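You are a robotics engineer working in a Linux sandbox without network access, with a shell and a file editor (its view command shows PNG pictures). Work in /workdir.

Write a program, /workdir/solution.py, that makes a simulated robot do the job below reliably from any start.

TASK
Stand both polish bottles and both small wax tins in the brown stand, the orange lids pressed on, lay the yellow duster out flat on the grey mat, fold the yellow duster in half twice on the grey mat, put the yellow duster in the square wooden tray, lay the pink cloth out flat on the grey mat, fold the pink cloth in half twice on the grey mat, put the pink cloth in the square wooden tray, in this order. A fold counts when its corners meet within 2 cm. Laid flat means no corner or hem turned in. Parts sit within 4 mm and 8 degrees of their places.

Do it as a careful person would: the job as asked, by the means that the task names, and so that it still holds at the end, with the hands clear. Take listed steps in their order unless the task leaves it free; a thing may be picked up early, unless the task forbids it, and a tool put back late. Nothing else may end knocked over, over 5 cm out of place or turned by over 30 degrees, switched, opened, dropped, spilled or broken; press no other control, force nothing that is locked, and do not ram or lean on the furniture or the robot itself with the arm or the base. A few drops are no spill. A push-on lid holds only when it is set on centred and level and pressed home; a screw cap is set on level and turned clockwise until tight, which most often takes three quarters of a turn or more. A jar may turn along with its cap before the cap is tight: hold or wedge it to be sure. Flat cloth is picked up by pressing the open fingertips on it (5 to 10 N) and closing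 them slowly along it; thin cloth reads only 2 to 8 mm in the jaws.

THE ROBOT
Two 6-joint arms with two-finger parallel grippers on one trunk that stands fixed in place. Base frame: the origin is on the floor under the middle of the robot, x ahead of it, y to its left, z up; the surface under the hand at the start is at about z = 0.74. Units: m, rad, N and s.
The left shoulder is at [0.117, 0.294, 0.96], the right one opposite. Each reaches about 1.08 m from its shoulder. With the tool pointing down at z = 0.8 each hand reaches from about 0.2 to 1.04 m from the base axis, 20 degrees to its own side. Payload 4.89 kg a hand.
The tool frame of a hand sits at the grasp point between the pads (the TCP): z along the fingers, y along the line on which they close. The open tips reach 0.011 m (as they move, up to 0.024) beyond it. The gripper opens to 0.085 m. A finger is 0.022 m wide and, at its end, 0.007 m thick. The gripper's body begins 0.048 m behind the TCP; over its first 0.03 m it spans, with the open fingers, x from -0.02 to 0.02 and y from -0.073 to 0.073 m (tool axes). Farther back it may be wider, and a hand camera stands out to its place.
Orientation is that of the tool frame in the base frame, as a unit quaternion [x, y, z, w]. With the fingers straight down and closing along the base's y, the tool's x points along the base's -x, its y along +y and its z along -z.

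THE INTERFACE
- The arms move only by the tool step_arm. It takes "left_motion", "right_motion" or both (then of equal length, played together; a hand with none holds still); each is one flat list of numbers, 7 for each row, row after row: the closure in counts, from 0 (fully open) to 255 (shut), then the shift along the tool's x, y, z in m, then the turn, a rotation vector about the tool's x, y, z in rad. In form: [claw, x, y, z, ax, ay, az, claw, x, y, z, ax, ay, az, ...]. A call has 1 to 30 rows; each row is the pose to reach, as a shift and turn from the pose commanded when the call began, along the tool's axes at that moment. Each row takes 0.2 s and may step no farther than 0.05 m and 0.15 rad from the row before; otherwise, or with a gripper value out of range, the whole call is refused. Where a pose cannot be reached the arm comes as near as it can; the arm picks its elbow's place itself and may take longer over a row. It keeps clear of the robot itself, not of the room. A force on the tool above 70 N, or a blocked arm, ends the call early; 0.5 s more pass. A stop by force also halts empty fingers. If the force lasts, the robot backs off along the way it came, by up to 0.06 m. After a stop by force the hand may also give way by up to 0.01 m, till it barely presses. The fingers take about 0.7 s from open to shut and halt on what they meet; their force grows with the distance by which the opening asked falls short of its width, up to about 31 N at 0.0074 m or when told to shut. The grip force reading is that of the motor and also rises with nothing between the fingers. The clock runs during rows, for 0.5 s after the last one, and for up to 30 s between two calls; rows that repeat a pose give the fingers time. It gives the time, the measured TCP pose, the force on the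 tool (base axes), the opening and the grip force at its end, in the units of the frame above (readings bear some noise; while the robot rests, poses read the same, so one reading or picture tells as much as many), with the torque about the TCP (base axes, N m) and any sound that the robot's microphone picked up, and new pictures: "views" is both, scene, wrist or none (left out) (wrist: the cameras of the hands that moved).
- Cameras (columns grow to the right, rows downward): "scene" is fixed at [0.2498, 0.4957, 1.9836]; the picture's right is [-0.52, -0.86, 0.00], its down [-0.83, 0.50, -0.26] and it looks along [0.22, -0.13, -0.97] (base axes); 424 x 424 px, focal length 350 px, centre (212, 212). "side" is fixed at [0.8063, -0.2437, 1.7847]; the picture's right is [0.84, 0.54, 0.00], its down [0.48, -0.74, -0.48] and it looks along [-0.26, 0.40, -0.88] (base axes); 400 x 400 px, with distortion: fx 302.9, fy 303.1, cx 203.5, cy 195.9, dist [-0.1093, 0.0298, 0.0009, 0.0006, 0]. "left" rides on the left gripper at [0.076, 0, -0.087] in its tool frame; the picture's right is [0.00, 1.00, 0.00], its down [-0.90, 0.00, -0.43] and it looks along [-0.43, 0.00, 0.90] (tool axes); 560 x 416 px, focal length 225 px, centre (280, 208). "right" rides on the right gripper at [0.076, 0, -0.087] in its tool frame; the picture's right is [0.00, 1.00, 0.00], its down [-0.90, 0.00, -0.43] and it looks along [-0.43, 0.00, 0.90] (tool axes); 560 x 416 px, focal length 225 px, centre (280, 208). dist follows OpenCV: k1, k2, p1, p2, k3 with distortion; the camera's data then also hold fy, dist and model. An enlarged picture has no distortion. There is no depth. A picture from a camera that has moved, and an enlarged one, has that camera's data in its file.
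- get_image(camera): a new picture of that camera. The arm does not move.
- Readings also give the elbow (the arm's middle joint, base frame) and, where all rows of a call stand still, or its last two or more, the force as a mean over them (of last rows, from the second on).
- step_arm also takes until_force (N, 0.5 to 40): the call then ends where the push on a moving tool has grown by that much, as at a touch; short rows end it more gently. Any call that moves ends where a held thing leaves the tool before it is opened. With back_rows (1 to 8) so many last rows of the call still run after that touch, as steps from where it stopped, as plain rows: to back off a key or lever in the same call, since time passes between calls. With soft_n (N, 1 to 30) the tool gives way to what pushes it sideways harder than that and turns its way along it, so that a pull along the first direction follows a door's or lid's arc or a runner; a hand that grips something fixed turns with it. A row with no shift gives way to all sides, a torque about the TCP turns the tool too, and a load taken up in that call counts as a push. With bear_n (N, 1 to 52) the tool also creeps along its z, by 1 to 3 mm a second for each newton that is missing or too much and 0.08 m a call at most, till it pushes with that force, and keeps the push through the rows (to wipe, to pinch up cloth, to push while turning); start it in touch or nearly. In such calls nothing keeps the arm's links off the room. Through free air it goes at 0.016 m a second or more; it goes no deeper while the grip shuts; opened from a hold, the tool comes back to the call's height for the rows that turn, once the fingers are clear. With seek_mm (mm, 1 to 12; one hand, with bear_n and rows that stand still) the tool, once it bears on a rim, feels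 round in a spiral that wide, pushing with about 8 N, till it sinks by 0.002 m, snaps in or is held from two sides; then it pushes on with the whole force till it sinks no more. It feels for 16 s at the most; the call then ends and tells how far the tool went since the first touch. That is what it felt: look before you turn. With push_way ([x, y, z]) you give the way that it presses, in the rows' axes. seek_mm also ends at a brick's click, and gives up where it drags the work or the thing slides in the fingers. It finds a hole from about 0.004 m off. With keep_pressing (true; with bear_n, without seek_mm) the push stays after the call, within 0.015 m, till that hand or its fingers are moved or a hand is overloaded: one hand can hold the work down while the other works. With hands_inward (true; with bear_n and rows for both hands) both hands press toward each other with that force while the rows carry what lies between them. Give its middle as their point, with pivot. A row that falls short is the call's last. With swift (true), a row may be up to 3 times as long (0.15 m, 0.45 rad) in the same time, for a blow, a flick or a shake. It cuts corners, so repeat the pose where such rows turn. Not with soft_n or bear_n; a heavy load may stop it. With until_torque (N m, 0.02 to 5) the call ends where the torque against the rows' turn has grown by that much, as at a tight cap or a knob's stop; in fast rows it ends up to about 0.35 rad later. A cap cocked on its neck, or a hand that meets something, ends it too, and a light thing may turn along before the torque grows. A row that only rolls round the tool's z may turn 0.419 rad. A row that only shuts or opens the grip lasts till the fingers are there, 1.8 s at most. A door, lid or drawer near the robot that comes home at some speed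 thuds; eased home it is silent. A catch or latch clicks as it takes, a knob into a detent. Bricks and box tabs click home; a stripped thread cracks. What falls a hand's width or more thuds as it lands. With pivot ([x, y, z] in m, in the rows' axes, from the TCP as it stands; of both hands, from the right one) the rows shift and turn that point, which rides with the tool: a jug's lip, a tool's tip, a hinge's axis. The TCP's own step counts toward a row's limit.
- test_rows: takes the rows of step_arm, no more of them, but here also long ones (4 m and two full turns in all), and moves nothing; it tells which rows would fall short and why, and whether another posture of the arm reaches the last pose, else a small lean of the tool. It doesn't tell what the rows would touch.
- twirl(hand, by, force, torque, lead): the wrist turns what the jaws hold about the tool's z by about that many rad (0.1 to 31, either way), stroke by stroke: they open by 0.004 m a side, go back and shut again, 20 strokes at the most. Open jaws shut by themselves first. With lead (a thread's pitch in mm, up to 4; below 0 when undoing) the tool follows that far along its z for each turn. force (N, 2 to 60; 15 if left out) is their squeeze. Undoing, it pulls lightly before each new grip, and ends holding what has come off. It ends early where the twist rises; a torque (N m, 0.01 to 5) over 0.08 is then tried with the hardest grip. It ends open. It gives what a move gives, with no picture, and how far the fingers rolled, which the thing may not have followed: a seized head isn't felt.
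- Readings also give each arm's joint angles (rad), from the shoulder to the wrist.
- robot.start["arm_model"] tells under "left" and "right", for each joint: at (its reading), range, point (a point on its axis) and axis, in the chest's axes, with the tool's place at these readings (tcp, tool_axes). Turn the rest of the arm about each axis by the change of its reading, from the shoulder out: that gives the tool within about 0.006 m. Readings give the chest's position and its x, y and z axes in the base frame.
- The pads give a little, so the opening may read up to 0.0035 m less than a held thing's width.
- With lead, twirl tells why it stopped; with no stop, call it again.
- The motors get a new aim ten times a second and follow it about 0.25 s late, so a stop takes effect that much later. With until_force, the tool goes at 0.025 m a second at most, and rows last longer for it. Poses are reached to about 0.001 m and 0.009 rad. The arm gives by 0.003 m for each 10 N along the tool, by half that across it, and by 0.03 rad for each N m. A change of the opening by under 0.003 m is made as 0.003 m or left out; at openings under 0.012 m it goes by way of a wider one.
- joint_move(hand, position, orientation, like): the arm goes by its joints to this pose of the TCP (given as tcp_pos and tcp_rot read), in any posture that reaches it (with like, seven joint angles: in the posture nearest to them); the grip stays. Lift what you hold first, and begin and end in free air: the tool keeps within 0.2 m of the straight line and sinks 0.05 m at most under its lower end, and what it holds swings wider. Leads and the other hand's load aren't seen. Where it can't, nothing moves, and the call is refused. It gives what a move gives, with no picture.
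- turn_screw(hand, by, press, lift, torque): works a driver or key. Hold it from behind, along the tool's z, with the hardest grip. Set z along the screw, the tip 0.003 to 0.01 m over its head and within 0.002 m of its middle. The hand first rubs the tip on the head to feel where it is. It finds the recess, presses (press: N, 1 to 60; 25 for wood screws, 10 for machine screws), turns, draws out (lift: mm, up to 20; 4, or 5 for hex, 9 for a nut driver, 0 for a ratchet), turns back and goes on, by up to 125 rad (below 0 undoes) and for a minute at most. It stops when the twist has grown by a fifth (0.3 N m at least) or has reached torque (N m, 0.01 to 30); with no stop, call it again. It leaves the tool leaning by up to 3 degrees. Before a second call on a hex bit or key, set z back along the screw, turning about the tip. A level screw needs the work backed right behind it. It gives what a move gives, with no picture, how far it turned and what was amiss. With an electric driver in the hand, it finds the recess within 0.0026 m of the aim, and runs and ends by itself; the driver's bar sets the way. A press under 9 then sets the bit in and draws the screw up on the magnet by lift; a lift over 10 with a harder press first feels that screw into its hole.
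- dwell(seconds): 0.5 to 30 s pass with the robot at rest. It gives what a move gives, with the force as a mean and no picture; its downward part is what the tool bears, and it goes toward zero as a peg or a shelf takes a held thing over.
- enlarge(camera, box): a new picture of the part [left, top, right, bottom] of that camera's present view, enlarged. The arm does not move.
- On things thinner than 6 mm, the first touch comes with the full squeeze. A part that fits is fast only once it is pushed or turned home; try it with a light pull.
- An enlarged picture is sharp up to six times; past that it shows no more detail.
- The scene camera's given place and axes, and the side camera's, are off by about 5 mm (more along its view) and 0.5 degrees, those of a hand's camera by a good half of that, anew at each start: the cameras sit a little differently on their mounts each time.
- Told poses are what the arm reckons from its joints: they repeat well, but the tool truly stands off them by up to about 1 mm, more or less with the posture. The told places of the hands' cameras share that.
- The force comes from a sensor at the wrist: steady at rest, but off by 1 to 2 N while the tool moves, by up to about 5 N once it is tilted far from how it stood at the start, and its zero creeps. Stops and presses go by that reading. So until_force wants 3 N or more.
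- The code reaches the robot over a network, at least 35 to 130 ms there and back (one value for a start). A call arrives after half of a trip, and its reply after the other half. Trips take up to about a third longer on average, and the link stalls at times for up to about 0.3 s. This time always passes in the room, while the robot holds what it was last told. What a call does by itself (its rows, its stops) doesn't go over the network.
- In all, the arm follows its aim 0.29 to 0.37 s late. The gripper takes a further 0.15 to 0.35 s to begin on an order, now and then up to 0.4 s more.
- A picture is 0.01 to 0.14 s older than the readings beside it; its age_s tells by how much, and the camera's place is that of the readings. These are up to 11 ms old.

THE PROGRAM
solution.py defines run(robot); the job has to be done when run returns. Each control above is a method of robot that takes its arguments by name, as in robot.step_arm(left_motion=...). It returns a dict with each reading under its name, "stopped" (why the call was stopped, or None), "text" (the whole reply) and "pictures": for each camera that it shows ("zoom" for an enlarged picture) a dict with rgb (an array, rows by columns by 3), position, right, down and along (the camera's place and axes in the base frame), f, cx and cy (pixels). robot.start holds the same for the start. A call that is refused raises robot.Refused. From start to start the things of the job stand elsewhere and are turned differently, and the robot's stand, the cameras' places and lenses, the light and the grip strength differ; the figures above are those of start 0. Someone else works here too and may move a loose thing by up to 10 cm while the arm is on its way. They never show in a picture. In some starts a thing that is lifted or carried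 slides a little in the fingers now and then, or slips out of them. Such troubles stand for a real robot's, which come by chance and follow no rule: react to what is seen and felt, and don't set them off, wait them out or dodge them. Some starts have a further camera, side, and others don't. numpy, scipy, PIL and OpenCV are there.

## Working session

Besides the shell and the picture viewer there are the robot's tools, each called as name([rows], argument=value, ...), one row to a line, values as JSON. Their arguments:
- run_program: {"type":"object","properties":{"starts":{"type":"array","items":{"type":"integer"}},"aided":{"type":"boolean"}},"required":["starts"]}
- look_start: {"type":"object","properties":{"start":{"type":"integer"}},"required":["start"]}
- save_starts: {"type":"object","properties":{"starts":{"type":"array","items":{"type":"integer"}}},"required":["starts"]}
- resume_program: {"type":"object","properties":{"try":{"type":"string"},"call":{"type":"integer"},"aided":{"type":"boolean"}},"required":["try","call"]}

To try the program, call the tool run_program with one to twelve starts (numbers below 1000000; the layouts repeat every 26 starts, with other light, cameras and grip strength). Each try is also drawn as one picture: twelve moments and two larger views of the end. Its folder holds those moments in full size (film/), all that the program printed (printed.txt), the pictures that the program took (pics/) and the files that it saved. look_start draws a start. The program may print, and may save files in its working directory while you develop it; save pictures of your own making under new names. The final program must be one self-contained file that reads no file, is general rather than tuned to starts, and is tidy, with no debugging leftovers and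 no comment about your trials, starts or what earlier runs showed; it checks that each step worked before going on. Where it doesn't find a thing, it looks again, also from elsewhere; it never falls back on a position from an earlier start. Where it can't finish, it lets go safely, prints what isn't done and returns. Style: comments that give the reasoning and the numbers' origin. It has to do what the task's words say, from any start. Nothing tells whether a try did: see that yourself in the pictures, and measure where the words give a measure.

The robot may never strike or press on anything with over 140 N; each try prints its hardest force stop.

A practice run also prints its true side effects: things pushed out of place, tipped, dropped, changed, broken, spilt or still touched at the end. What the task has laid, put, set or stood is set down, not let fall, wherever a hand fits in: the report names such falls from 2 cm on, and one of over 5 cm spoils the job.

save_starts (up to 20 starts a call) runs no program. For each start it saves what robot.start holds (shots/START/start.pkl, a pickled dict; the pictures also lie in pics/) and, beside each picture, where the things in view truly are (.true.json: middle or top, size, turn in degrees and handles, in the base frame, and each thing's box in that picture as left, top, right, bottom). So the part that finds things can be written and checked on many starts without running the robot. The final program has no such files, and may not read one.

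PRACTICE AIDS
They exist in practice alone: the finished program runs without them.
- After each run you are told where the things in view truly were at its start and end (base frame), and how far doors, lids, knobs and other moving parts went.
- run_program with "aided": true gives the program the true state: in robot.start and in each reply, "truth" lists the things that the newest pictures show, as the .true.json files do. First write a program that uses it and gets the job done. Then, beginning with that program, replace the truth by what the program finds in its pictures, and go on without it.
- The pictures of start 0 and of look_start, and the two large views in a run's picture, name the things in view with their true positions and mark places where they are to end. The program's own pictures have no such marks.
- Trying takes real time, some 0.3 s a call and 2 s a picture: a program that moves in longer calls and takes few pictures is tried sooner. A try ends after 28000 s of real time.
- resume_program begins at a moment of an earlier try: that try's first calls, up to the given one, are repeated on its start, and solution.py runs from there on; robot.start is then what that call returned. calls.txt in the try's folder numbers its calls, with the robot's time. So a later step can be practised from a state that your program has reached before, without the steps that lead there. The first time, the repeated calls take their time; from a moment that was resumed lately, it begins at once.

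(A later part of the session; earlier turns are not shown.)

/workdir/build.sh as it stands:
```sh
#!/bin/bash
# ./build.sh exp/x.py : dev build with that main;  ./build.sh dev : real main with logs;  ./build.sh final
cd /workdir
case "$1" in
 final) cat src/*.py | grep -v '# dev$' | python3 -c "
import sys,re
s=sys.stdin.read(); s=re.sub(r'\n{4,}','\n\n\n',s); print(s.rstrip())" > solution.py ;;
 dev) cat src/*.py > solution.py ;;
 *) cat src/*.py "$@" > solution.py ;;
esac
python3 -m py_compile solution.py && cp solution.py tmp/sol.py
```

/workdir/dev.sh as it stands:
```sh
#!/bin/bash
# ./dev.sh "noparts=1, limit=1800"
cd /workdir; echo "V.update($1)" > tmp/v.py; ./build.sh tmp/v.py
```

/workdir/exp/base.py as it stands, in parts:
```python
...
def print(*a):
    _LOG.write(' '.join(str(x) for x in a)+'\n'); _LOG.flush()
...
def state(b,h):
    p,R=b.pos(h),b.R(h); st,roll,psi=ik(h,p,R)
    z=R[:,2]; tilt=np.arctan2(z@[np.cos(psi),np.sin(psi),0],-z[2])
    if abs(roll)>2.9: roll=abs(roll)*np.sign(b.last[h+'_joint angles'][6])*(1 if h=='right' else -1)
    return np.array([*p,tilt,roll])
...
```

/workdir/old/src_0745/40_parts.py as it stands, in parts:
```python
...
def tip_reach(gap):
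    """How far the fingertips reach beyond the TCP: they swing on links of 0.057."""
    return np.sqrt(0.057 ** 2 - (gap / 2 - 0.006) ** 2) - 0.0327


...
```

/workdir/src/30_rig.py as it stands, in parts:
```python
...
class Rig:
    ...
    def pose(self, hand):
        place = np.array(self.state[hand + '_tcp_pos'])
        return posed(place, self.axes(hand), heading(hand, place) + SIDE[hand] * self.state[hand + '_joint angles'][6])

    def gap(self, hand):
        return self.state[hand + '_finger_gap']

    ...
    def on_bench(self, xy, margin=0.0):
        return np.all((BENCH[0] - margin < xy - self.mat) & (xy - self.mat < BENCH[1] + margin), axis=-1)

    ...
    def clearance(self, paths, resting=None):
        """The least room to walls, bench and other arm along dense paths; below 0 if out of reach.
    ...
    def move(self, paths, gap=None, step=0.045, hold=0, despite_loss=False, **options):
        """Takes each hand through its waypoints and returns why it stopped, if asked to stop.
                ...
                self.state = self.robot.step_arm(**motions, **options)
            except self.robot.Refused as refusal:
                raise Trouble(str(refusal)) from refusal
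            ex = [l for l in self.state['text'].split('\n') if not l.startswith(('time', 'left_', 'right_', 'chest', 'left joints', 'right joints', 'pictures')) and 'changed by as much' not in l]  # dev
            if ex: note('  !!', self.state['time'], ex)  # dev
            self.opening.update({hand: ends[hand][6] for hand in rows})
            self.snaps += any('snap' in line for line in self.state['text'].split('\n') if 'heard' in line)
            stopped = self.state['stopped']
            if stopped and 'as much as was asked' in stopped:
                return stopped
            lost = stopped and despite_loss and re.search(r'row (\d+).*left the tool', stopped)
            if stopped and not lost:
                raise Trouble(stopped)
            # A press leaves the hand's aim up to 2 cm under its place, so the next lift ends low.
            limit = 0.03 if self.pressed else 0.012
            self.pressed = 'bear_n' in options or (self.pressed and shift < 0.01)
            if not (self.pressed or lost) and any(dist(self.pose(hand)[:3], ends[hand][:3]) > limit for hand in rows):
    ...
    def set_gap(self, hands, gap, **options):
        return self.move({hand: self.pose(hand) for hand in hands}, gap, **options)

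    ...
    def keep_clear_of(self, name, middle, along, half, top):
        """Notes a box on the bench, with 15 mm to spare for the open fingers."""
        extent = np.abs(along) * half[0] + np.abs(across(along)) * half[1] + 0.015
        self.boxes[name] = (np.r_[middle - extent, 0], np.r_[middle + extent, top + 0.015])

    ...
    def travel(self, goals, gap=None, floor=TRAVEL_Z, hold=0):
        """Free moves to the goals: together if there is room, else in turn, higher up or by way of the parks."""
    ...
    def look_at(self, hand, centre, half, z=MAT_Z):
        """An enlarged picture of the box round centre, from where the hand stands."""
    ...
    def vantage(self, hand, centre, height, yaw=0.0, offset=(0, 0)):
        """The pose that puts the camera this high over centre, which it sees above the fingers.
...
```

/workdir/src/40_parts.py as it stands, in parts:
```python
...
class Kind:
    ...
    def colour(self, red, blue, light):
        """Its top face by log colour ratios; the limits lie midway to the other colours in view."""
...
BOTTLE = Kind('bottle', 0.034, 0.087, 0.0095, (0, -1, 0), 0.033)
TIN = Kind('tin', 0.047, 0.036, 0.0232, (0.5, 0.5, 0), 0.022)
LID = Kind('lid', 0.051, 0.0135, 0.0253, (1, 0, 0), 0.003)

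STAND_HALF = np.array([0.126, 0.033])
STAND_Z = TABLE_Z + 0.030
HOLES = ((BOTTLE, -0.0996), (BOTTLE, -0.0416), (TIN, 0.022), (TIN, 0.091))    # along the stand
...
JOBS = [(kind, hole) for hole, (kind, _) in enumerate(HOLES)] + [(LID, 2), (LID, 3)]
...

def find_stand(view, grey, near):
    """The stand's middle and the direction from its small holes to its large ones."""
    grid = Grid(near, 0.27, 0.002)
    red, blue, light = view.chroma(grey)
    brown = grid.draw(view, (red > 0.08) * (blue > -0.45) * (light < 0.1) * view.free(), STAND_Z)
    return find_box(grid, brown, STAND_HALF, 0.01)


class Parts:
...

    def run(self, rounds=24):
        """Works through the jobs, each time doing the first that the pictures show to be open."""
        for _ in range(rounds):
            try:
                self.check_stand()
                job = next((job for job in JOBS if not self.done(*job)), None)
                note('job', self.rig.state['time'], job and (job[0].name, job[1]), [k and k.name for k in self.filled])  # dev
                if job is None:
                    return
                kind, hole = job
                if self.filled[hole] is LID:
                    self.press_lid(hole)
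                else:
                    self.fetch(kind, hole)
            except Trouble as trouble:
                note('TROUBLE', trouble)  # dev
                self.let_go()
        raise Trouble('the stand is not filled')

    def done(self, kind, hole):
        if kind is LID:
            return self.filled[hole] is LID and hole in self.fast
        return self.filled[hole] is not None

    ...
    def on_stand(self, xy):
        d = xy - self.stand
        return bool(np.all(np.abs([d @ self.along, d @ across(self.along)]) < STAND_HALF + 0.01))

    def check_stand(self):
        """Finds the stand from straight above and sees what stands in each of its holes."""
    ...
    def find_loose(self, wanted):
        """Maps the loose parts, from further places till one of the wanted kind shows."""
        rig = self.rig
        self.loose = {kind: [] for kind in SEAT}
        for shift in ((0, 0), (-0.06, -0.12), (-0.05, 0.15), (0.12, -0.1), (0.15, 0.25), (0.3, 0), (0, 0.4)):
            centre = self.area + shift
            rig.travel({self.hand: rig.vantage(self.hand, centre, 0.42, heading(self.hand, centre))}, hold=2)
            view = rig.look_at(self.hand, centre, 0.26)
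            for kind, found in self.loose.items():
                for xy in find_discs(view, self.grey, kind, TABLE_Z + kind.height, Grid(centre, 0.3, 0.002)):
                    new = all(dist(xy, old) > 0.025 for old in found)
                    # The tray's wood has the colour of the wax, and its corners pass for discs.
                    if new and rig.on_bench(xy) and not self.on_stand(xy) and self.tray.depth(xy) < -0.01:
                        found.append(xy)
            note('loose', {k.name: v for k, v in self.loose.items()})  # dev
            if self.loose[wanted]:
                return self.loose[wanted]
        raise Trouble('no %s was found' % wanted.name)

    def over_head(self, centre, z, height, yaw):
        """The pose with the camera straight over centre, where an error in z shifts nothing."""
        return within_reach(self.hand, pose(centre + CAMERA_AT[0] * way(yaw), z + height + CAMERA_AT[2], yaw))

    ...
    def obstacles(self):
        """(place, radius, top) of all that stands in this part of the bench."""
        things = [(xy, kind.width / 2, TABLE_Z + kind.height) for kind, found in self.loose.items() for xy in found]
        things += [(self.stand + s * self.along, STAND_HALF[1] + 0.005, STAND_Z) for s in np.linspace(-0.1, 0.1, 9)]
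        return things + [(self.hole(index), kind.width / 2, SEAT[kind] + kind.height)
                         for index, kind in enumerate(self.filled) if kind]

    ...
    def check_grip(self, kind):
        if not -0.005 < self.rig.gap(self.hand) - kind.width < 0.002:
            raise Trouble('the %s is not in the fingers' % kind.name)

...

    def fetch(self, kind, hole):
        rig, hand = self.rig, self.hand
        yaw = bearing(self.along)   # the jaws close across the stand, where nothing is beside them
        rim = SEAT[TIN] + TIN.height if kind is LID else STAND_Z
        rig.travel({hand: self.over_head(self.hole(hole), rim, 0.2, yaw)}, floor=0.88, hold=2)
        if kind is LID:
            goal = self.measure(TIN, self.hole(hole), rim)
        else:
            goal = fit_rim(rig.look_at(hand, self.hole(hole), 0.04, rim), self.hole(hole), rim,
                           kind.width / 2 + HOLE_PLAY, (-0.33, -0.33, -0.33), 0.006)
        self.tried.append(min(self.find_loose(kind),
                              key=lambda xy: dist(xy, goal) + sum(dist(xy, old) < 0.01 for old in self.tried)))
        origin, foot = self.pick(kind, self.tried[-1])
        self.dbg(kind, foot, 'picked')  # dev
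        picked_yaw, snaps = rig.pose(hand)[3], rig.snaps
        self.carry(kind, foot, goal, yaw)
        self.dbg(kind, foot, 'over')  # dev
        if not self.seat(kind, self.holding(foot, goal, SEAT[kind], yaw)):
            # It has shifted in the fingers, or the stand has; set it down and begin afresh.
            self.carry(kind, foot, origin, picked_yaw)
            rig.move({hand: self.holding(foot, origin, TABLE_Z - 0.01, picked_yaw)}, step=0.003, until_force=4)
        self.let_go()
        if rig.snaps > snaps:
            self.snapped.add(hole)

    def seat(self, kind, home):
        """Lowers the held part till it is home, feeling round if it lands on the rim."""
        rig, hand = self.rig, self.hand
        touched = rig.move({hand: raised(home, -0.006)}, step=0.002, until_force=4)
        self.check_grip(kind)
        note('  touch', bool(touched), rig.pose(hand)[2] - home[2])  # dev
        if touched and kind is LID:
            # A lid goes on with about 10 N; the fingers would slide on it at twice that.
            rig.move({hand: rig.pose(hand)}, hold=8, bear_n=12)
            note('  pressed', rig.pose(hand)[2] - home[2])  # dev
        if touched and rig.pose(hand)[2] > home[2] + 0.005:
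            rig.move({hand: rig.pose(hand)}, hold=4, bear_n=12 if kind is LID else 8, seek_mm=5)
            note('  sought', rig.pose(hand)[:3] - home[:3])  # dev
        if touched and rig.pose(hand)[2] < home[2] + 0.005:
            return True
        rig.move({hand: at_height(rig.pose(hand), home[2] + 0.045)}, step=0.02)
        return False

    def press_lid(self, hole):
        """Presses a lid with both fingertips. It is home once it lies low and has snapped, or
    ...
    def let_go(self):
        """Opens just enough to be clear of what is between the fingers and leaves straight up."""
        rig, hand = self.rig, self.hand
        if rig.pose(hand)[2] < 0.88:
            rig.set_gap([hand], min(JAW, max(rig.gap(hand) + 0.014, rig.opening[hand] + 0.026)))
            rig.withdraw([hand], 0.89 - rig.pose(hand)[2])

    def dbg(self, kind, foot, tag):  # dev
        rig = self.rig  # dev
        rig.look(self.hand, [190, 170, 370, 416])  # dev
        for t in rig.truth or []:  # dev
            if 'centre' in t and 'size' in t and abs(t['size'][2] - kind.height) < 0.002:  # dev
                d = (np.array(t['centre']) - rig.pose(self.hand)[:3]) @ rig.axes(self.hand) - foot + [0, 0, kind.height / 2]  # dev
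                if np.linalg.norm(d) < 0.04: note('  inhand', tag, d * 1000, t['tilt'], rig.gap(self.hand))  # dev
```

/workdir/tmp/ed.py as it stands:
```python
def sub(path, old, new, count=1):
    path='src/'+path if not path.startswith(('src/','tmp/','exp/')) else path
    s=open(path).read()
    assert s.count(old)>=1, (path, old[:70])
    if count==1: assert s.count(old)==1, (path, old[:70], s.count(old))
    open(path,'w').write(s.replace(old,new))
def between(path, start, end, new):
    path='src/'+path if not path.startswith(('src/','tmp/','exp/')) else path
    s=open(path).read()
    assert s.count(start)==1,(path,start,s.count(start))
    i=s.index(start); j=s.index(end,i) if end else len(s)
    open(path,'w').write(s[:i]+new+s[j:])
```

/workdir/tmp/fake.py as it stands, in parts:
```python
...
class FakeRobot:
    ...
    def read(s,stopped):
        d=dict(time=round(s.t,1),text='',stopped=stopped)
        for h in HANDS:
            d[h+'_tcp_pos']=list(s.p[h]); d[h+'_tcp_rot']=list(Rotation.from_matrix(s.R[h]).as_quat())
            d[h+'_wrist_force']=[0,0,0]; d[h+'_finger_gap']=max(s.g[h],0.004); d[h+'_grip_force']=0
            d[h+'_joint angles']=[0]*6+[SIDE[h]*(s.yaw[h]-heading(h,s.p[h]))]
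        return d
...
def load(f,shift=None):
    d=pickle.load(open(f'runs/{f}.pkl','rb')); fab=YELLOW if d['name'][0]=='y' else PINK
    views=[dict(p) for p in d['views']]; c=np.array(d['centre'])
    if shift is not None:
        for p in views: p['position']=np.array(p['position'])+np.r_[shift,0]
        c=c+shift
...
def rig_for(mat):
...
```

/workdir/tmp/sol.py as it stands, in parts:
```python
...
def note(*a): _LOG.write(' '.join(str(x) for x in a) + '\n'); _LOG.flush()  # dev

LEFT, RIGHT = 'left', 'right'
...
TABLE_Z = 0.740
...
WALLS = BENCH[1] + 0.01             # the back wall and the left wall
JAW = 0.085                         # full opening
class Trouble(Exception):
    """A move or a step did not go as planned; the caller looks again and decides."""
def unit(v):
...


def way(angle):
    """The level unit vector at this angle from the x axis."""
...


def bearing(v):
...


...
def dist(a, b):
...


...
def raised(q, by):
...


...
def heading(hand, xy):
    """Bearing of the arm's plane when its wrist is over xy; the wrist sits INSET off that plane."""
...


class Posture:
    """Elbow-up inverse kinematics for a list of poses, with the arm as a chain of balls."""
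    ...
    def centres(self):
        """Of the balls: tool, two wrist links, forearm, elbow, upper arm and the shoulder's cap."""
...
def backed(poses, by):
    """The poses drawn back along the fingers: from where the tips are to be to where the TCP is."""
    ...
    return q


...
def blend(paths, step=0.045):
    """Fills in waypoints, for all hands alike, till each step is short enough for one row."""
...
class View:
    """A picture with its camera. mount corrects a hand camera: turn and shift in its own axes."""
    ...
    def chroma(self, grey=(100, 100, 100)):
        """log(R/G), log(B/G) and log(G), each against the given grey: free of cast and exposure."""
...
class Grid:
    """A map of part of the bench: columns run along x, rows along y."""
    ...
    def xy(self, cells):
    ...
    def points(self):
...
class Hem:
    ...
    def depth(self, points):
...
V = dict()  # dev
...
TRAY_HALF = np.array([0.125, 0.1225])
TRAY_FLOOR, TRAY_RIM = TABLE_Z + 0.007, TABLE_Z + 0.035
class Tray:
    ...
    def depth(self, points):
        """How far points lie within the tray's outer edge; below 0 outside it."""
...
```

View /workdir/tmp/m.png

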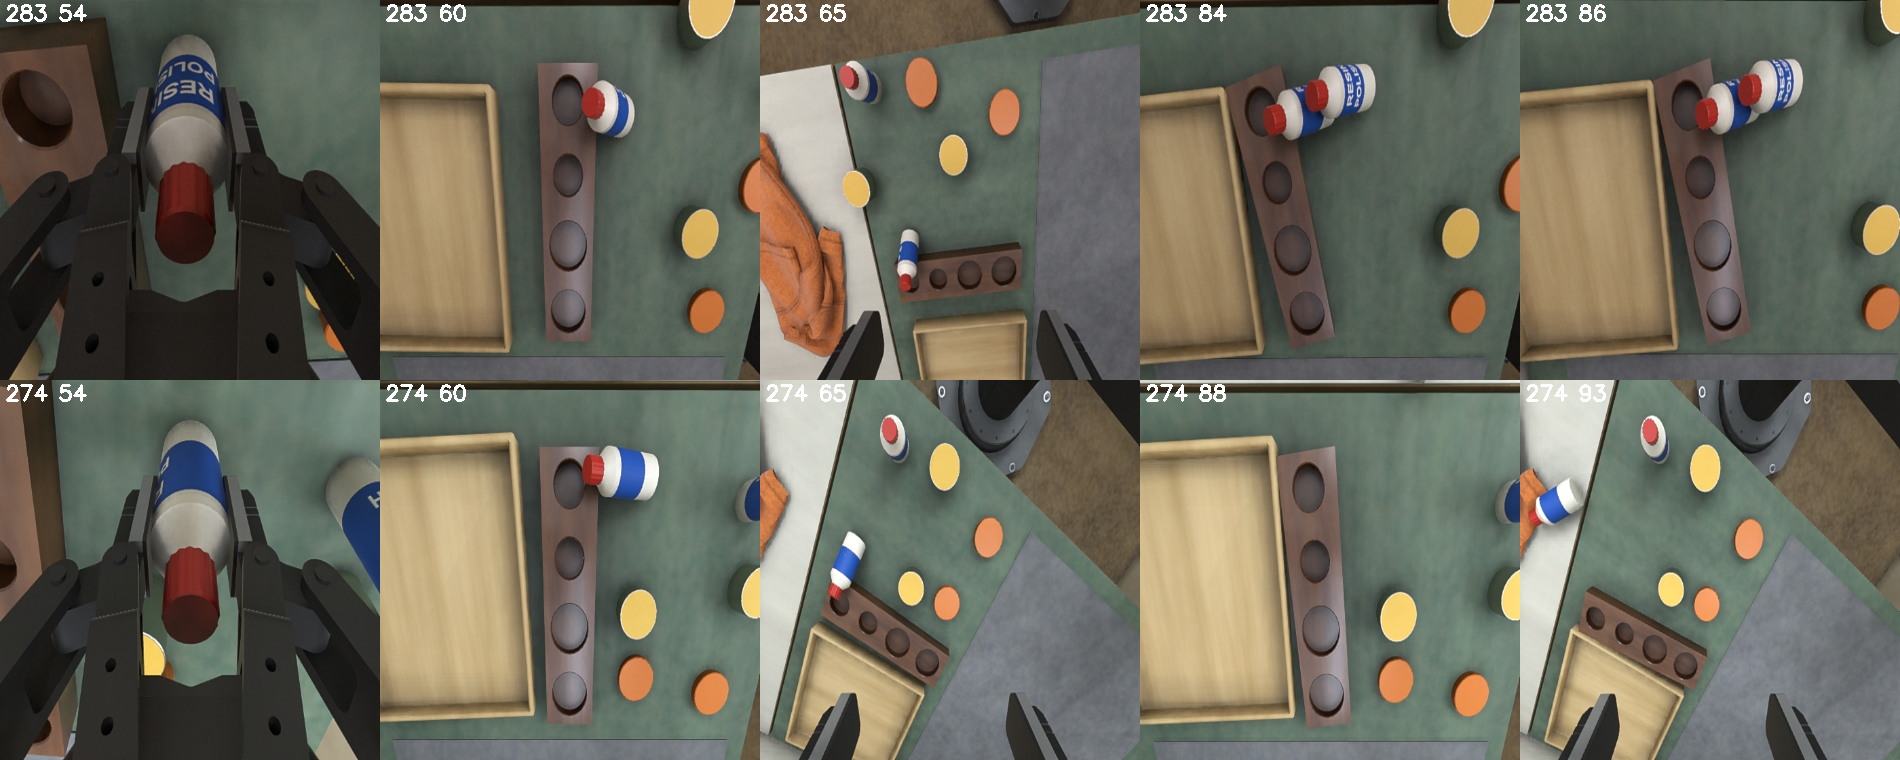

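```bash
cd /workdir; cat src/00_head.py src/10_arms.py; grep -n "class Grid" -A42 src/20_camera.py; grep -n "def largest_patch" -A14 src/*.py; sed -n 44,49p runs/079_start274/calls.txt; python3 - <<'E'
import cv2
im=cv2.imread('runs/079_start274/pics/093_zoom.png'); print(im.shape); h,w=im.shape[:2]
a=im[int(h*0.2):int(h*0.45),0:int(w*0.22)]; cv2.imwrite('tmp/m.png',cv2.resize(a,None,fx=6,fy=6,interpolation=cv2.INTER_CUBIC))
E
```

```text
"""Polish stand and cloth folding for a two-armed robot.

The job: stand two bottles and two tins in the stand and press the lids on; then, for each of two
cloths, lay it flat on the mat, fold it twice and put it in the tray.

Everything is measured with the hand cameras, which are first calibrated on the mat's grain. Each
step is a loop of look, act and look again, so a slip or a moved thing only costs another round.
Lengths are in m, angles in rad, forces in N, all in the base frame unless said otherwise.
"""
import itertools
import pickle  # dev
import re
import time
from contextlib import contextmanager, suppress
from dataclasses import dataclass, replace
from functools import cached_property

import cv2
import numpy as np
from scipy.optimize import least_squares
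from scipy.spatial.transform import Rotation

np.set_printoptions(precision=4, suppress=True, linewidth=200)  # dev
_LOG = open('log.txt', 'w')  # dev
_T0 = time.time()  # dev
def note(*a): _LOG.write(' '.join(str(x) for x in a) + '\n'); _LOG.flush()  # dev

LEFT, RIGHT = 'left', 'right'
HANDS = (LEFT, RIGHT)
SIDE = {LEFT: 1, RIGHT: -1}

# The bench, which stands square to the robot. Its place is found anew at each start.
TABLE_Z = 0.740
MAT_Z = TABLE_Z + 0.002
MAT_HALF = np.array([0.275, 0.25])
BENCH = np.array([[-0.305, -0.585], [0.325, 0.585]])    # its corners, from the middle of the mat
WALLS = BENCH[1] + 0.01             # the back wall and the left wall

JAW = 0.085                         # full opening


class Trouble(Exception):
    """A move or a step did not go as planned; the caller looks again and decides."""


def unit(v):
    return np.asarray(v, float) / (np.linalg.norm(v) + 1e-12)


def way(angle):
    """The level unit vector at this angle from the x axis."""
    return np.array([np.cos(angle), np.sin(angle)])


def bearing(v):
    return np.arctan2(v[1], v[0])


def across(v):
    """v turned a quarter turn to the left."""
    return np.array([-v[1], v[0]])


def turned(v, angle):
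    return np.cos(angle) * np.asarray(v) + np.sin(angle) * across(v)


def wrap(angle, period=2 * np.pi):
    return (angle + period / 2) % period - period / 2


def dist(a, b):
    return float(np.linalg.norm(np.asarray(a) - np.asarray(b)))


# ---------------------------------------------------------------------------------------------
# Arm geometry
#
# A pose is six numbers: x, y, z, yaw, lean_x, lean_y. The tool points down, is turned by yaw and
# then leaned so that the fingers point along the lean vector by its length in rad. At yaw 0 the
# jaws close along y and the camera is on the robot's side. Straight blends of such poses never
# wind the wrist past its stop, as blends of quaternions might.
# ---------------------------------------------------------------------------------------------
DOWN = np.diag([-1.0, 1.0, -1.0])
# Link lengths, read off robot.start["arm_model"].
SHOULDER = {hand: np.array([0.06, 0.42 * SIDE[hand], 0.96]) for hand in HANDS}
UPPER_ARM, FOREARM, INSET, WRIST, TOOL = 0.425, 0.392, 0.134, 0.0997, 0.2422
SPAN = (0.23, 0.803)    # shoulder to wrist: clear of the shoulder, and 2 % short of a straight arm
ROLL_LIMIT = 2.95       # the last joint stops at 3.05
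# Balls (x, y, z, radius; tool axes) that cover fingers, knuckles, body, camera, cable box, wrist.
TOOL_BALLS = np.array([[0, 0, -0.01, 0.022], [0, 0.025, -0.055, 0.03], [0, -0.025, -0.055, 0.03],
                       [0, 0, -0.10, 0.043], [0.085, 0, -0.11, 0.035], [-0.05, 0, -0.11, 0.033],
                       [0, 0, -0.15, 0.045], [0, 0, -0.20, 0.045], [0, 0, -0.242, 0.05],
                       [0, 0, -0.275, 0.045]])


def pose(xy, z, yaw=0.0, lean=(0.0, 0.0)):
    return np.array([xy[0], xy[1], z, yaw, lean[0], lean[1]], float)


def raised(q, by):
    return q + np.array([0, 0, by, 0, 0, 0])


def shifted(poses, xy):
    return np.asarray(poses) + np.r_[xy, 0, 0, 0, 0]


def at_height(q, z):
    return raised(q, z - q[2])


def frames(poses):
    """The tool's axes (as columns) for each pose."""
    q = np.atleast_2d(poses)
    zero = np.zeros(len(q))
    lean = Rotation.from_rotvec(np.column_stack([q[:, 5], -q[:, 4], zero]))
    return (lean * Rotation.from_rotvec(np.column_stack([zero, zero, q[:, 3]]))).as_matrix() @ DOWN


def posed(place, axes, rough_yaw):
    """The pose with this place and these axes; rough_yaw settles which whole turn it is in."""
    lean = unit(axes[:2, 2]) * np.arccos(np.clip(-axes[2, 2], -1, 1))
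    level = Rotation.from_rotvec([-lean[1], lean[0], 0]).apply(axes[:, 0])
    return pose(place, place[2], rough_yaw + wrap(bearing(-level) - rough_yaw), lean)


def tipped(q, lean):
    """The pose with a further lean on top of its own."""
    return posed(q[:3], Rotation.from_rotvec([lean[1], -lean[0], 0]).as_matrix() @ frames(q)[0], q[3])


def heading(hand, xy):
    """Bearing of the arm's plane when its wrist is over xy; the wrist sits INSET off that plane."""
    d = np.asarray(xy)[..., :2] - SHOULDER[hand][:2]
    inset = np.arcsin(np.minimum(1, INSET / np.linalg.norm(d, axis=-1)))
    return np.arctan2(d[..., 1], d[..., 0]) + SIDE[hand] * inset


class Posture:
    """Elbow-up inverse kinematics for a list of poses, with the arm as a chain of balls."""
    RADII = np.r_[TOOL_BALLS[:, 3], [0.047] * 11, [0.068] * 3, [0.062] * 5, 0.08]

    def __init__(self, hand, poses):
        self.shoulder = SHOULDER[hand]
        self.q = q = np.atleast_2d(poses)
        self.axes = axes = frames(q)
        self.wrist = q[:, :3] - TOOL * axes[:, :, 2]
        psi = heading(hand, self.wrist)
        self.ahead = np.column_stack([np.cos(psi), np.sin(psi), 0 * psi])
        normal = np.column_stack([-np.sin(psi), np.cos(psi), 0 * psi])
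        self.outward = SIDE[hand] * normal
        link = np.cross(axes[:, :, 2], normal)
        self.link = link / np.linalg.norm(link, axis=1, keepdims=True)
        self.reach = self.wrist - WRIST * self.link + INSET * self.outward - self.shoulder
        self.span = np.linalg.norm(self.reach, axis=1)
        self.rough_roll = psi - q[:, 3]

    @cached_property
    def roll(self):
        x, z = self.axes[:, :, 0], self.axes[:, :, 2]
        roll = np.arctan2(np.sum(np.cross(x, self.link) * z, axis=1), -np.sum(self.link * x, axis=1))
        return self.rough_roll + wrap(roll - self.rough_roll)

    @cached_property
    def centres(self):
        """Of the balls: tool, two wrist links, forearm, elbow, upper arm and the shoulder's cap."""
        bend = (UPPER_ARM ** 2 + self.span ** 2 - FOREARM ** 2) / (2 * UPPER_ARM * self.span)
        rise = np.arctan2(self.reach[:, 2], np.sum(self.reach * self.ahead, axis=1)) + np.arccos(np.clip(bend, -1, 1))
        upper = UPPER_ARM * (np.cos(rise)[:, None] * self.ahead + np.sin(rise)[:, None] * [0, 0, 1])
        elbow = self.shoulder + upper
        balls = [self.q[:, :3] + self.axes @ ball[:3] for ball in TOOL_BALLS]
        balls += [self.wrist - t * self.link for t in (0.05, 0.1, 0.125)]
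        balls += [self.wrist - WRIST * self.link + t * self.outward for t in (0.06, 0.12, 0.16)]
        balls += [elbow + t * (self.reach - upper) for t in (0.17, 0.33, 0.5, 0.67, 0.83)]
        balls += [elbow - t * self.outward for t in (0.0, 0.08, 0.15)]
        balls += [elbow - INSET * self.outward - t * upper for t in (0.2, 0.4, 0.6, 0.8, 1.0)]
        return np.stack(balls + [self.shoulder - (INSET + 0.03) * self.outward], axis=1)

    def in_reach(self):
        return (self.span > SPAN[0]) & (self.span < SPAN[1]) & (np.abs(self.roll) < ROLL_LIMIT)

    def room(self, corner, boxes=()):
        """Clearance to the two walls that meet at corner, to boxes and, fingers aside, to the bench."""
        gaps = [(corner - self.centres[:, :, :2]).min(axis=2) - self.RADII,
                self.centres[:, 3:, 2] - self.RADII[3:] - TABLE_Z]
        for low, high in boxes:
            outside = np.maximum(np.maximum(low - self.centres, self.centres - high), 0)
            gaps.append(np.linalg.norm(outside, axis=2) - self.RADII)
        return np.hstack(gaps).min(axis=1)

    def gap_to(self, other):
        """Clearance to the other arm, pose by pose (either may hold a single pose)."""
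        d = np.linalg.norm(self.centres[:, :, None] - other.centres[:, None], axis=-1)
        return (d - self.RADII[:, None] - self.RADII).min(axis=(1, 2))


def tip_reach(gap):
    """How far the fingertips reach beyond the TCP: they swing on links of 0.057."""
    return np.sqrt(0.057 ** 2 - (gap / 2 - 0.006) ** 2) - 0.0327


def backed(poses, by):
    """The poses drawn back along the fingers: from where the tips are to be to where the TCP is."""
    q = np.array(poses, float)
    q[..., :3] -= by * frames(q)[:, :, 2].reshape(q[..., :3].shape)
    return q


def within_reach(hand, poses, back=0.0):
    """The poses, each leaned along the arm by the least angle that brings it into reach.

    With back, they give a point that far beyond the TCP, and the TCP's poses are returned.
    """
    q = np.array(np.atleast_2d(poses), float)
    ahead = way(heading(hand, q)).T
    for _ in range(45):
        span = Posture(hand, backed(q, back)).span
        step = 0.02 * ((span > SPAN[1] - 0.003).astype(float) - (span < SPAN[0] + 0.003))
        if not step.any():
            break
        q[:, 4:6] += step[:, None] * ahead
    return backed(q if np.ndim(poses) == 2 else q[0], back)


def blend(paths, step=0.045):
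    """Fills in waypoints, for all hands alike, till each step is short enough for one row."""
    paths = {hand: np.array(path, float) for hand, path in paths.items()}
    dense = {hand: [] for hand in paths}
    for i in range(1, len(next(iter(paths.values())))):
        count = 1
        for path in paths.values():
            d = path[i] - path[i - 1]
            turn = abs(d[3]) + np.hypot(d[4], d[5])
            count = max(count, int(np.ceil(max(np.linalg.norm(d[:3]) / step, turn / 0.14))))
        for hand, path in paths.items():
            dense[hand] += list(np.linspace(path[i - 1], path[i], count + 1)[1:])
    return {hand: np.array(rows) for hand, rows in dense.items()}


def thin_out(path, step):
    """Waypoints along the same path, evenly spaced; a radian of turn counts as 0.15 m."""
    path = np.array(path)
    run = np.r_[0, np.cumsum(np.linalg.norm(np.diff(path[:, :4], axis=0) * [1, 1, 1, 0.15], axis=1))]
    marks = np.linspace(0, run[-1], int(run[-1] / step) + 2)
    return np.column_stack([np.interp(marks, run, column) for column in path.T])
67:class Grid:
68-    """A map of part of the bench: columns run along x, rows along y."""
69-
70-    def __init__(self, centre, half, cell):
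71-        self.cell = cell
72-        self.origin = np.asarray(centre)[:2] - half
73-        self.size = tuple(int(n) for n in np.ceil(2 * np.broadcast_to(half, 2) / cell))
74-
75-    def xy(self, cells):
76-        return self.origin + self.cell * np.asarray(cells, float)
77-
78-    def cells(self, xy):
79-        return (np.asarray(xy) - self.origin) / self.cell
80-
81-    def points(self):
82-        return self.xy(np.dstack(np.meshgrid(np.arange(self.size[0]), np.arange(self.size[1]))))
83-
84-    def draw(self, view, image, z):
85-        """The view's image as it would lie on the level z, or on a map of heights."""
86-        if np.ndim(z):
87-            pixels = view.pixel(np.dstack([self.points(), z])).astype(np.float32)
88-            return cv2.remap(image, pixels, None, cv2.INTER_LINEAR)
89-        plane = np.column_stack([[self.cell, 0, 0], [0, self.cell, 0], [*self.origin, z] - view.place])
90-        return cv2.warpPerspective(image, view.lens @ view.axes @ plane, self.size,
91-                                   flags=cv2.INTER_LINEAR | cv2.WARP_INVERSE_MAP)
92-
93-    def read(self, image, xy):
94-        cells = np.clip(np.round(self.cells(xy)).astype(int), 0, np.array(self.size) - 1)
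95-        return image[cells[..., 1], cells[..., 0]]
96-
97-
98-def peak_shift(before, top, after):
99-    """Where a parabola through three samples peaks, in steps from the middle one."""
100-    return np.clip(0.5 * (before - after) / np.minimum(before - 2 * top + after, -1e-9), -1, 1)
101-
102-
103-def find_box(grid, patch, half, band):
104-    """The middle and the long axis (within 30 degrees of y) of the rectangle that has the patch
105-    in a band inside its edge and none in a band outside; None if even the best fits poorly."""
106-    n = int((np.hypot(*half) + 1.5 * band) / grid.cell)
107-    cells = grid.cell * np.dstack(np.meshgrid(*[np.arange(-n, n + 1)] * 2))
108-    best = (0, None, None)
109-    for angle in np.pi / 2 + np.radians(np.arange(-30, 31, 1.5)):
src/50_scan.py:46:def largest_patch(mask):
src/50_scan.py-47-    """The largest connected part of a mask, with its holes filled, and its contour in cells."""
src/50_scan.py-48-    mask = cv2.morphologyEx(mask.astype(np.uint8), cv2.MORPH_OPEN, np.ones((3, 3), np.uint8))
src/50_scan.py-49-    contours = cv2.findContours(mask, cv2.RETR_EXTERNAL, cv2.CHAIN_APPROX_NONE)[0]
src/50_scan.py-50-    if not contours:
src/50_scan.py-51-        raise Trouble('the cloth is not in view')
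src/50_scan.py-52-    contour = max(contours, key=cv2.contourArea)
src/50_scan.py-53-    return cv2.drawContours(np.zeros_like(mask), [contour], 0, 1, -1) > 0, contour[:, 0]
src/50_scan.py-54-
src/50_scan.py-55-
src/50_scan.py-56-@dataclass
src/50_scan.py-57-class Corner:
src/50_scan.py-58-    """A tip of the outline. merit, 0 to 1, tells how much it looks like a bare corner of the cloth."""
src/50_scan.py-59-    index: int
src/50_scan.py-60-    xy: np.ndarray
44 68.1 s step_arm
45 69.7 s step_arm
46 70.8 s step_arm
47 73.1 s step_arm
48 73.2 s enlarge
49 75.7 s step_arm
(416, 560, 3)
```

View /workdir/tmp/m.png

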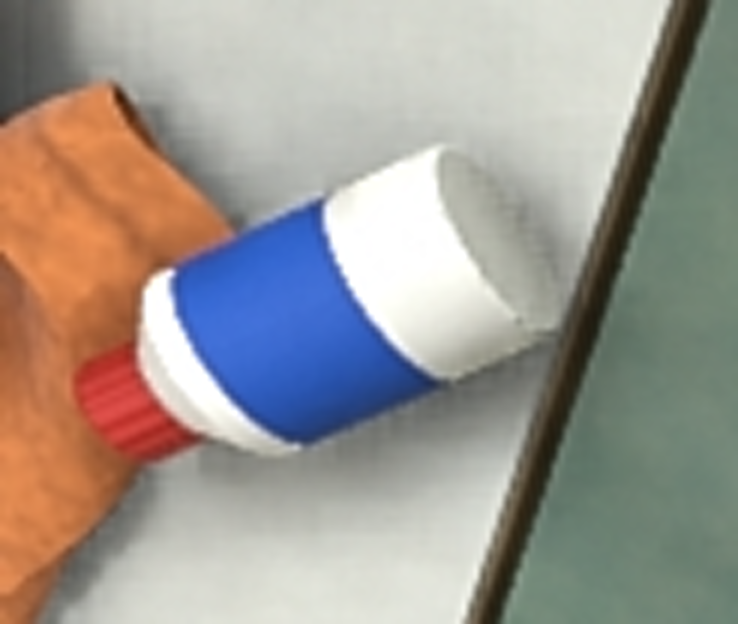

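```bash
cd /workdir; export PYTHONPATH=$PYTHONPATH:tmp; cp -r src old/src_0235; python3 - <<'E'
from ed import *
f='src/40_parts.py'
sub(f,'''STAND_HALF = np.array([0.126, 0.033])
''','''LABEL_AT, CAP_AT = 0.037, 0.079     # the middles of a bottle's blue label and red cap, from its foot

STAND_HALF = np.array([0.126, 0.033])
''')
sub(f,'''def find_stand(view, grey, near):''','''def sight_lines(view, mask):
    """The directions in which a view shows the middles of a mask's patches, print on them filled in."""
    mask = cv2.morphologyEx(np.uint8(mask * view.free()), cv2.MORPH_CLOSE, np.ones((5, 5), np.uint8))
    hulls = [cv2.moments(cv2.convexHull(contour)) for contour in cv2.findContours(mask, cv2.RETR_EXTERNAL, cv2.CHAIN_APPROX_NONE)[0]]
    return [unit(view.ray(np.array([m['m10'], m['m01']]) / m['m00'])) for m in hulls if m['m00'] > 40]


def meet(places, rays):
    """The point nearest to some lines, and by how much it misses them."""
    flats = [np.eye(3) - np.outer(ray, ray) for ray in rays]
    point = np.linalg.lstsq(sum(flats), sum(flat @ place for flat, place in zip(flats, places)), rcond=None)[0]
    return point, max(np.linalg.norm(flat @ (point - place)) for flat, place in zip(flats, places))


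def find_bottles(views, grey):
    """The foot and the axis of each bottle whose cap and label show in all the views, however it lies."""
    chromas, places = [view.chroma(grey) for view in views], [view.place for view in views]
    caps = [sight_lines(view, BOTTLE.colour(*chroma)) for view, chroma in zip(views, chromas)]
    labels = [sight_lines(view, (red < -0.25) & (blue > 0.4)) for view, (red, blue, _) in zip(views, chromas)]
    found = []
    for to_cap, to_label in itertools.product(itertools.product(*caps), itertools.product(*labels)):
        (cap, cap_miss), (label, miss) = meet(places, to_cap), meet(places, to_label)
        for _ in range(3):      # the visible half of a band has its middle pi/4 of its radius off the axis
            axis = unit(cap - label)
            label, miss = meet([place + np.pi / 8 * BOTTLE.width * unit(ray - (ray @ axis) * axis)
                                for place, ray in zip(places, to_label)], to_label)
        if cap_miss + miss < 0.006 and abs(dist(cap, label) - (CAP_AT - LABEL_AT)) < 0.011 and 0 < cap[2] - TABLE_Z < 0.13:
            note('  bottle', cap, label, round(dist(cap, label), 4), round(cap_miss, 4), round(miss, 4))  # dev
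            found.append((label - LABEL_AT * unit(cap - label), unit(cap - label)))
    return found


def find_stand(view, grey, near):''')
between(f,'''    def run(self, rounds=24):''','''    def done(self, kind, hole):''','''    def run(self, rounds=40):
        """Works through the jobs, each time doing the first that the pictures show to be open.
        One that keeps failing is put off till the others are done."""
        job, failures = JOBS[0], dict.fromkeys(JOBS, 0)
        failures[job] = V.get('upset', 0)  # dev
        for _ in range(V.get('rounds', rounds)):  # dev
        for _ in range(rounds):  # final
            try:
                self.check_stand()
                job = min((job for job in JOBS if not self.done(*job)), key=lambda job: failures[job] // 5, default=None)
                note('job', self.rig.state['time'], job and (job[0].name, job[1]), [k and k.name for k in self.filled])  # dev
                if job is None:
                    return
                kind, hole = job
                fallen = kind is BOTTLE and failures[job] and self.fallen_bottle()
                if fallen:
                    self.stand_up(*fallen)
                elif self.filled[hole] is LID:
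                    self.press_lid(hole)
                else:
                    self.fetch(kind, hole)
            except Trouble as trouble:
                note('TROUBLE', trouble)  # dev
                failures[job] += 1
                self.let_go()
        raise Trouble('the stand is not filled')

'''.replace("        for _ in range(V.get('rounds', rounds)):  # dev\n","        rounds = V.get('rounds', rounds)  # dev\n").replace("  # final",""))
sub(f,'''                    # The tray's wood has the colour of the wax, and its corners pass for discs.
                    if new and rig.on_bench(xy) and not self.on_stand(xy) and self.tray.depth(xy) < -0.01:
''','''                    # The tray's corners pass for wax, and the checks of the pink cloth for caps.
                    plausible = rig.on_bench(xy) and self.tray.depth(xy) < -0.01 and xy[1] < rig.mat[1] + 0.05
                    if new and plausible and not self.on_stand(xy):
''')
sub(f,'''    def over_head(self, centre, z, height, yaw):''','''    def fallen_bottle(self):
        """The foot and the axis of a bottle that has toppled or has landed on the stand, if there is one."""
        rig, centre, views = self.rig, self.area + [0.04, 0], []
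        for aside in (0.09, -0.09):
            rig.travel({self.hand: rig.vantage(self.hand, centre, 0.4, heading(self.hand, centre), (0, aside))}, JAW, hold=2)
            views.append(rig.look_at(self.hand, centre, 0.24))
        for foot, axis in find_bottles(views, self.grey):
            seated = any(kind is BOTTLE and dist(foot[:2], self.hole(index)) < 0.02 for index, kind in enumerate(self.filled))
            if not seated and (axis[2] < np.cos(0.3) or self.on_stand(foot[:2])):
                return foot, axis
        return None

    def over_head(self, centre, z, height, yaw):''')
sub(f,'''    def fetch(self, kind, hole):''','''    def rightings(self, foot, axis):
        """Ways to stand a fallen bottle on a free spot, as (cost, poses from the approach on).
        The hand leans one way to grip it and the other way once it is upright."""
        tilt, toward = np.arccos(axis[2]), unit(axis[:2])
        resting = TABLE_Z + BOTTLE.width / 2 * np.sin(tilt)     # the foot's height while its edge is on the bench
        held = np.r_[foot[:2], resting if foot[2] < resting + 0.01 else foot[2]] + LABEL_AT * axis
        things = np.array([(*place, radius, top) for place, radius, top in self.obstacles()])
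        spots = [xy for xy in Grid(held, 0.135, 0.03).points().reshape(-1, 2) if self.rig.on_bench(xy, -0.04)]
        free = [min((np.linalg.norm(things[:, :2] - xy, axis=1) - things[:, 2]).min(), -self.tray.depth(xy), 0.07)
                - 0.1 * dist(xy, held[:2]) for xy in spots]
        for k, share, half_turns in itertools.product(np.argsort(free)[-12:], (0.4, 0.5, 0.6), range(-2, 3)):
            yaw, before, after = bearing(toward) + np.pi * half_turns, -share * tilt * toward, (1 - share) * tilt * toward
            away = held[:2] - 0.02 * toward     # from what it leans on
            # The fingertips reach 5 mm past its axis, which keeps them off what it lies on.
            path = backed([pose(held, held[2], yaw, before), pose(away, held[2] + 0.03, yaw, before),
                           pose(away, max(held[2] + 0.04, TABLE_Z + 0.08), yaw, after), pose(spots[k], TABLE_Z + 0.08, yaw, after),
                           pose(spots[k], TABLE_Z + LABEL_AT, yaw, after)], tip_reach(BOTTLE.width) - 0.005)
            path = np.vstack([raised(backed(path[0], 0.07), 0.05), backed(path[0], 0.07), path])
            dense = blend({self.hand: path}, 0.03)
            balls = Posture(self.hand, dense[self.hand]).centres[:, 1:, None]
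            gaps = np.maximum(np.linalg.norm(balls[..., :2] - things[:, :2], axis=-1) - things[:, 2], balls[..., 2] - things[:, 3])
            room = min((gaps - Posture.RADII[1:, None]).min(), self.rig.clearance(dense))
            if room > -0.01:    # the balls stand out from the hand by more than that
                yield 0.003 * abs(yaw - heading(self.hand, held)) + 0.03 * abs(share - 0.5) - min(room, 0.015) - 0.5 * free[k], path

    def stand_up(self, foot, axis):
        rig, hand = self.rig, self.hand
        _, path = min(self.rightings(foot, axis), key=lambda option: option[0], default=(None, None))
        if path is None:
            raise Trouble('the fallen bottle is out of reach')
        note('RIGHTING', foot, axis, path[2], path[-1])  # dev
        rig.travel({hand: path[0]}, BOTTLE.width + 0.028)
        rig.move({hand: path[1]}, step=0.02)
        if rig.move({hand: path[2]}, step=0.005, until_force=6) and dist(rig.pose(hand)[:3], path[2][:3]) > 0.008:
            rig.move({hand: path[1]}, step=0.02)
            raise Trouble('the fingers met something on the way down')
        rig.set_gap([hand], BOTTLE.width - 0.012, hold=1)
        self.check_grip(BOTTLE)
        rig.move({hand: [*path[3:-1], raised(path[-1], 0.018)]}, step=0.02, hold=1)
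        self.dbg(BOTTLE, np.zeros(3), 'upright')  # dev
        rig.move({hand: raised(path[-1], -0.015)}, step=0.003, until_force=4)
        note('  set', rig.pose(hand) - path[-1], rig.gap(hand))  # dev
        rig.set_gap([hand], BOTTLE.width + 0.028)
        rig.move({hand: raised(backed(rig.pose(hand), 0.06), 0.03)}, step=0.02, despite_loss=True)
        self.let_go()

    def fetch(self, kind, hole):''')
sub(f,'''        if touched and rig.pose(hand)[2] > home[2] + 0.005:
''','''        if touched and 0.005 < rig.pose(hand)[2] - home[2] < 0.021:     # any higher, it is not on the rim
''')
sub('src/30_rig.py',"""            if stopped and 'as much as was asked' in stopped:""","""            if stopped and re.search('as much as was asked|it sank', stopped):""")
E
./dev.sh "limit=4000"; cat > tmp/t67.py <<'E'
from fake import *
import json
sol.note=lambda *a: print(*a)
def view(s,n,mount):
    d=json.load(open(f'runs/079_start{s}/pics/{n:03d}_zoom.json')); d['rgb']=cv2.imread(f'runs/079_start{s}/pics/{n:03d}_zoom.png')[:,:,::-1].copy(); return View(d,mount)
for s,pairs in ((283,((60,65),(38,43),(62,65))),(274,((60,65),(37,42),(37,45),(88,93)))):
    mount,grey,mat=pickle.load(open(f'runs/079_start{s}/rig.pkl','rb'))
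    for pr in pairs:
        vs=[view(s,n,mount[RIGHT]) for n in pr]; print('==',s,pr,[v.place.round(2) for v in vs])
        for foot,axis in find_bottles(vs,grey[RIGHT]):
            print('   foot',foot,'tilt',np.degrees(np.arccos(axis[2])).round(),'az',np.degrees(bearing(axis)).round())
            if axis[2]<0.95:
                rig=rig_for(mat); rig.grey=grey; del rig.boxes['stand'],rig.boxes['bottles']; tray=Tray(rig); tray.along=way(np.pi/2); tray.middle=mat+[0.18,-0.41]
                p=Parts(rig,tray); p.stand=mat+[-0.015,-0.411]; p.along=way(np.pi/2); T=time.time()
                o=sorted(p.rightings(foot,axis),key=lambda o:o[0]); print(len(o),time.time()-T); print(o[0] if o else None)
    open(f'exp/right{s}.py','w').write(f'''
def run(robot):
    V.update(upset=1, rounds=2)
    rig = Rig(robot)
    rig.mount = {{h: np.array(m) for h, m in {({h:m.tolist() for h,m in mount.items()})!r}.items()}}
    rig.grey = {{h: np.array(m) for h, m in {({h:m.tolist() for h,m in grey.items()})!r}.items()}}
    rig.mat = np.array({mat.tolist()!r}); rig.corner = rig.mat + WALLS
    rig.opening[RIGHT] = rig.gap(RIGHT)
    tray = Tray(rig); tray.along = way(np.pi / 2); tray.middle = np.array({[0.9,-0.344] if s==283 else [0.768,-0.062]})
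    rig.keep_clear_of('tray', tray.middle, tray.along, TRAY_HALF, TRAY_RIM)
    parts = Parts(rig, tray); parts.stand = rig.mat + [-0.015, -0.411]; parts.along = way(np.pi / 2)
    parts.check_stand(); parts.find_loose(TIN)
    f = parts.fallen_bottle(); print(f)
    try:
        parts.stand_up(*f); print(parts.fallen_bottle())
    finally:
        print(open('log.txt').read())
''')
E
python3 tmp/t67.py
```

```text
== 283 (60, 65) [array([ 0.69, -0.41,  1.14]), array([ 0.49, -0.33,  1.16])]
  bottle [ 0.6653 -0.4488  0.8177] [ 0.6452 -0.4478  0.782 ] 0.041 0.0 0.0001
   foot [ 0.6271 -0.447   0.7497] tilt 29.0 az -3.0
54 0.2265615463256836
(np.float64(-0.04548512213556051), array([[ 0.6676, -0.4489,  0.9159, -0.0481, -0.2561,  0.0123],
       [ 0.6676, -0.4489,  0.8659, -0.0481, -0.2561,  0.0123],
       [ 0.6498, -0.4481,  0.7982, -0.0481, -0.2561,  0.0123],
       [ 0.6298, -0.4471,  0.8282, -0.0481, -0.2561,  0.0123],
       [ 0.6206, -0.4467,  0.8382, -0.0481,  0.2561, -0.0123],
       [ 0.5656, -0.4626,  0.8376, -0.0481,  0.2561, -0.0123],
       [ 0.5656, -0.4626,  0.7946, -0.0481,  0.2561, -0.0123]]))
== 283 (38, 43) [array([ 0.82, -0.34,  1.16]), array([ 0.69, -0.45,  0.97])]
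== 283 (62, 65) [array([ 0.69, -0.45,  0.97]), array([ 0.49, -0.33,  1.16])]
  bottle [ 0.6653 -0.4491  0.8175] [ 0.6452 -0.4436  0.7845] 0.039 0.0002 0.0044
  bottle [ 0.6653 -0.4491  0.8175] [ 0.6481 -0.4551  0.773 ] 0.0481 0.0002 0.005
   foot [ 0.6261 -0.4385  0.7532] tilt 32.0 az -15.0
36 0.23374485969543457
(np.float64(-0.046156949927528765), array([[ 0.6688, -0.45  ,  0.9151, -0.2649, -0.2715,  0.0737],
       [ 0.6688, -0.45  ,  0.8651, -0.2649, -0.2715,  0.0737],
       [ 0.6501, -0.4449,  0.7979, -0.2649, -0.2715,  0.0737],
       [ 0.6308, -0.4397,  0.8279, -0.2649, -0.2715,  0.0737],
       [ 0.621 , -0.4371,  0.8379, -0.2649,  0.2715, -0.0737],
       [ 0.5653, -0.4573,  0.8375, -0.2649,  0.2715, -0.0737],
       [ 0.5653, -0.4573,  0.7945, -0.2649,  0.2715, -0.0737]]))
   foot [ 0.6349 -0.4598  0.7387] tilt 22.0 az 19.0
72 0.2658116817474365
(np.float64(-0.044289380567399436), array([[ 0.6642, -0.4495,  0.9173,  0.3396, -0.1832, -0.0647],
       [ 0.6642, -0.4495,  0.8673,  0.3396, -0.1832, -0.0647],
       [ 0.6514, -0.454 ,  0.7986,  0.3396, -0.1832, -0.0647],
       [ 0.6326, -0.4606,  0.8286,  0.3396, -0.1832, -0.0647],
       [ 0.6259, -0.463 ,  0.8386,  0.3396,  0.1832,  0.0647],
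       [ 0.5698, -0.4713,  0.8379,  0.3396,  0.1832,  0.0647],
       [ 0.5698, -0.4713,  0.7949,  0.3396,  0.1832,  0.0647]]))
== 274 (60, 65) [array([ 0.59, -0.11,  1.14]), array([ 0.4 , -0.07,  1.16])]
  bottle [ 0.566  -0.1621  0.7958] [ 0.5331 -0.1634  0.7722] 0.0406 0.0 0.0001
   foot [ 0.503  -0.1646  0.7506] tilt 54.0 az 2.0
34 0.258159875869751
(np.float64(-0.046554867330094146), array([[ 0.5733, -0.1619,  0.9039,  0.0395, -0.474 , -0.0187],
       [ 0.5733, -0.1619,  0.8539,  0.0395, -0.474 , -0.0187],
       [ 0.5414, -0.1631,  0.7916,  0.0395, -0.474 , -0.0187],
       [ 0.5214, -0.1639,  0.8216,  0.0395, -0.474 , -0.0187],
       [ 0.5048, -0.1646,  0.8362,  0.0395,  0.474 ,  0.0187],
       [ 0.4798, -0.1788,  0.8362,  0.0395,  0.474 ,  0.0187],
       [ 0.4798, -0.1788,  0.7932,  0.0395,  0.474 ,  0.0187]]))
== 274 (37, 42) [array([ 0.72, -0.07,  1.16]), array([ 0.59, -0.15,  0.97])]
== 274 (37, 45) [array([ 0.72, -0.07,  1.16]), array([ 0.4 , -0.07,  1.16])]
== 274 (88, 93) [array([ 0.59, -0.11,  1.14]), array([ 0.4 , -0.07,  1.16])]
```

```bash
cd /workdir; export PYTHONPATH=$PYTHONPATH:tmp; python3 - <<'E'
from ed import *
f='src/40_parts.py'
sub(f,"cv2.MORPH_CLOSE, np.ones((5, 5), np.uint8))\n    hulls","cv2.MORPH_CLOSE, np.ones((7, 7), np.uint8))\n    hulls")
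sub(f,'''            found.append((label - LABEL_AT * unit(cap - label), unit(cap - label)))
    return found
''','''            found.append((miss, label - LABEL_AT * unit(cap - label), unit(cap - label)))
    return [(foot, axis) for _, foot, axis in sorted(found, key=lambda bottle: bottle[0])]
''')
E
./build.sh exp/right274.py
```

```text
(no output)
```

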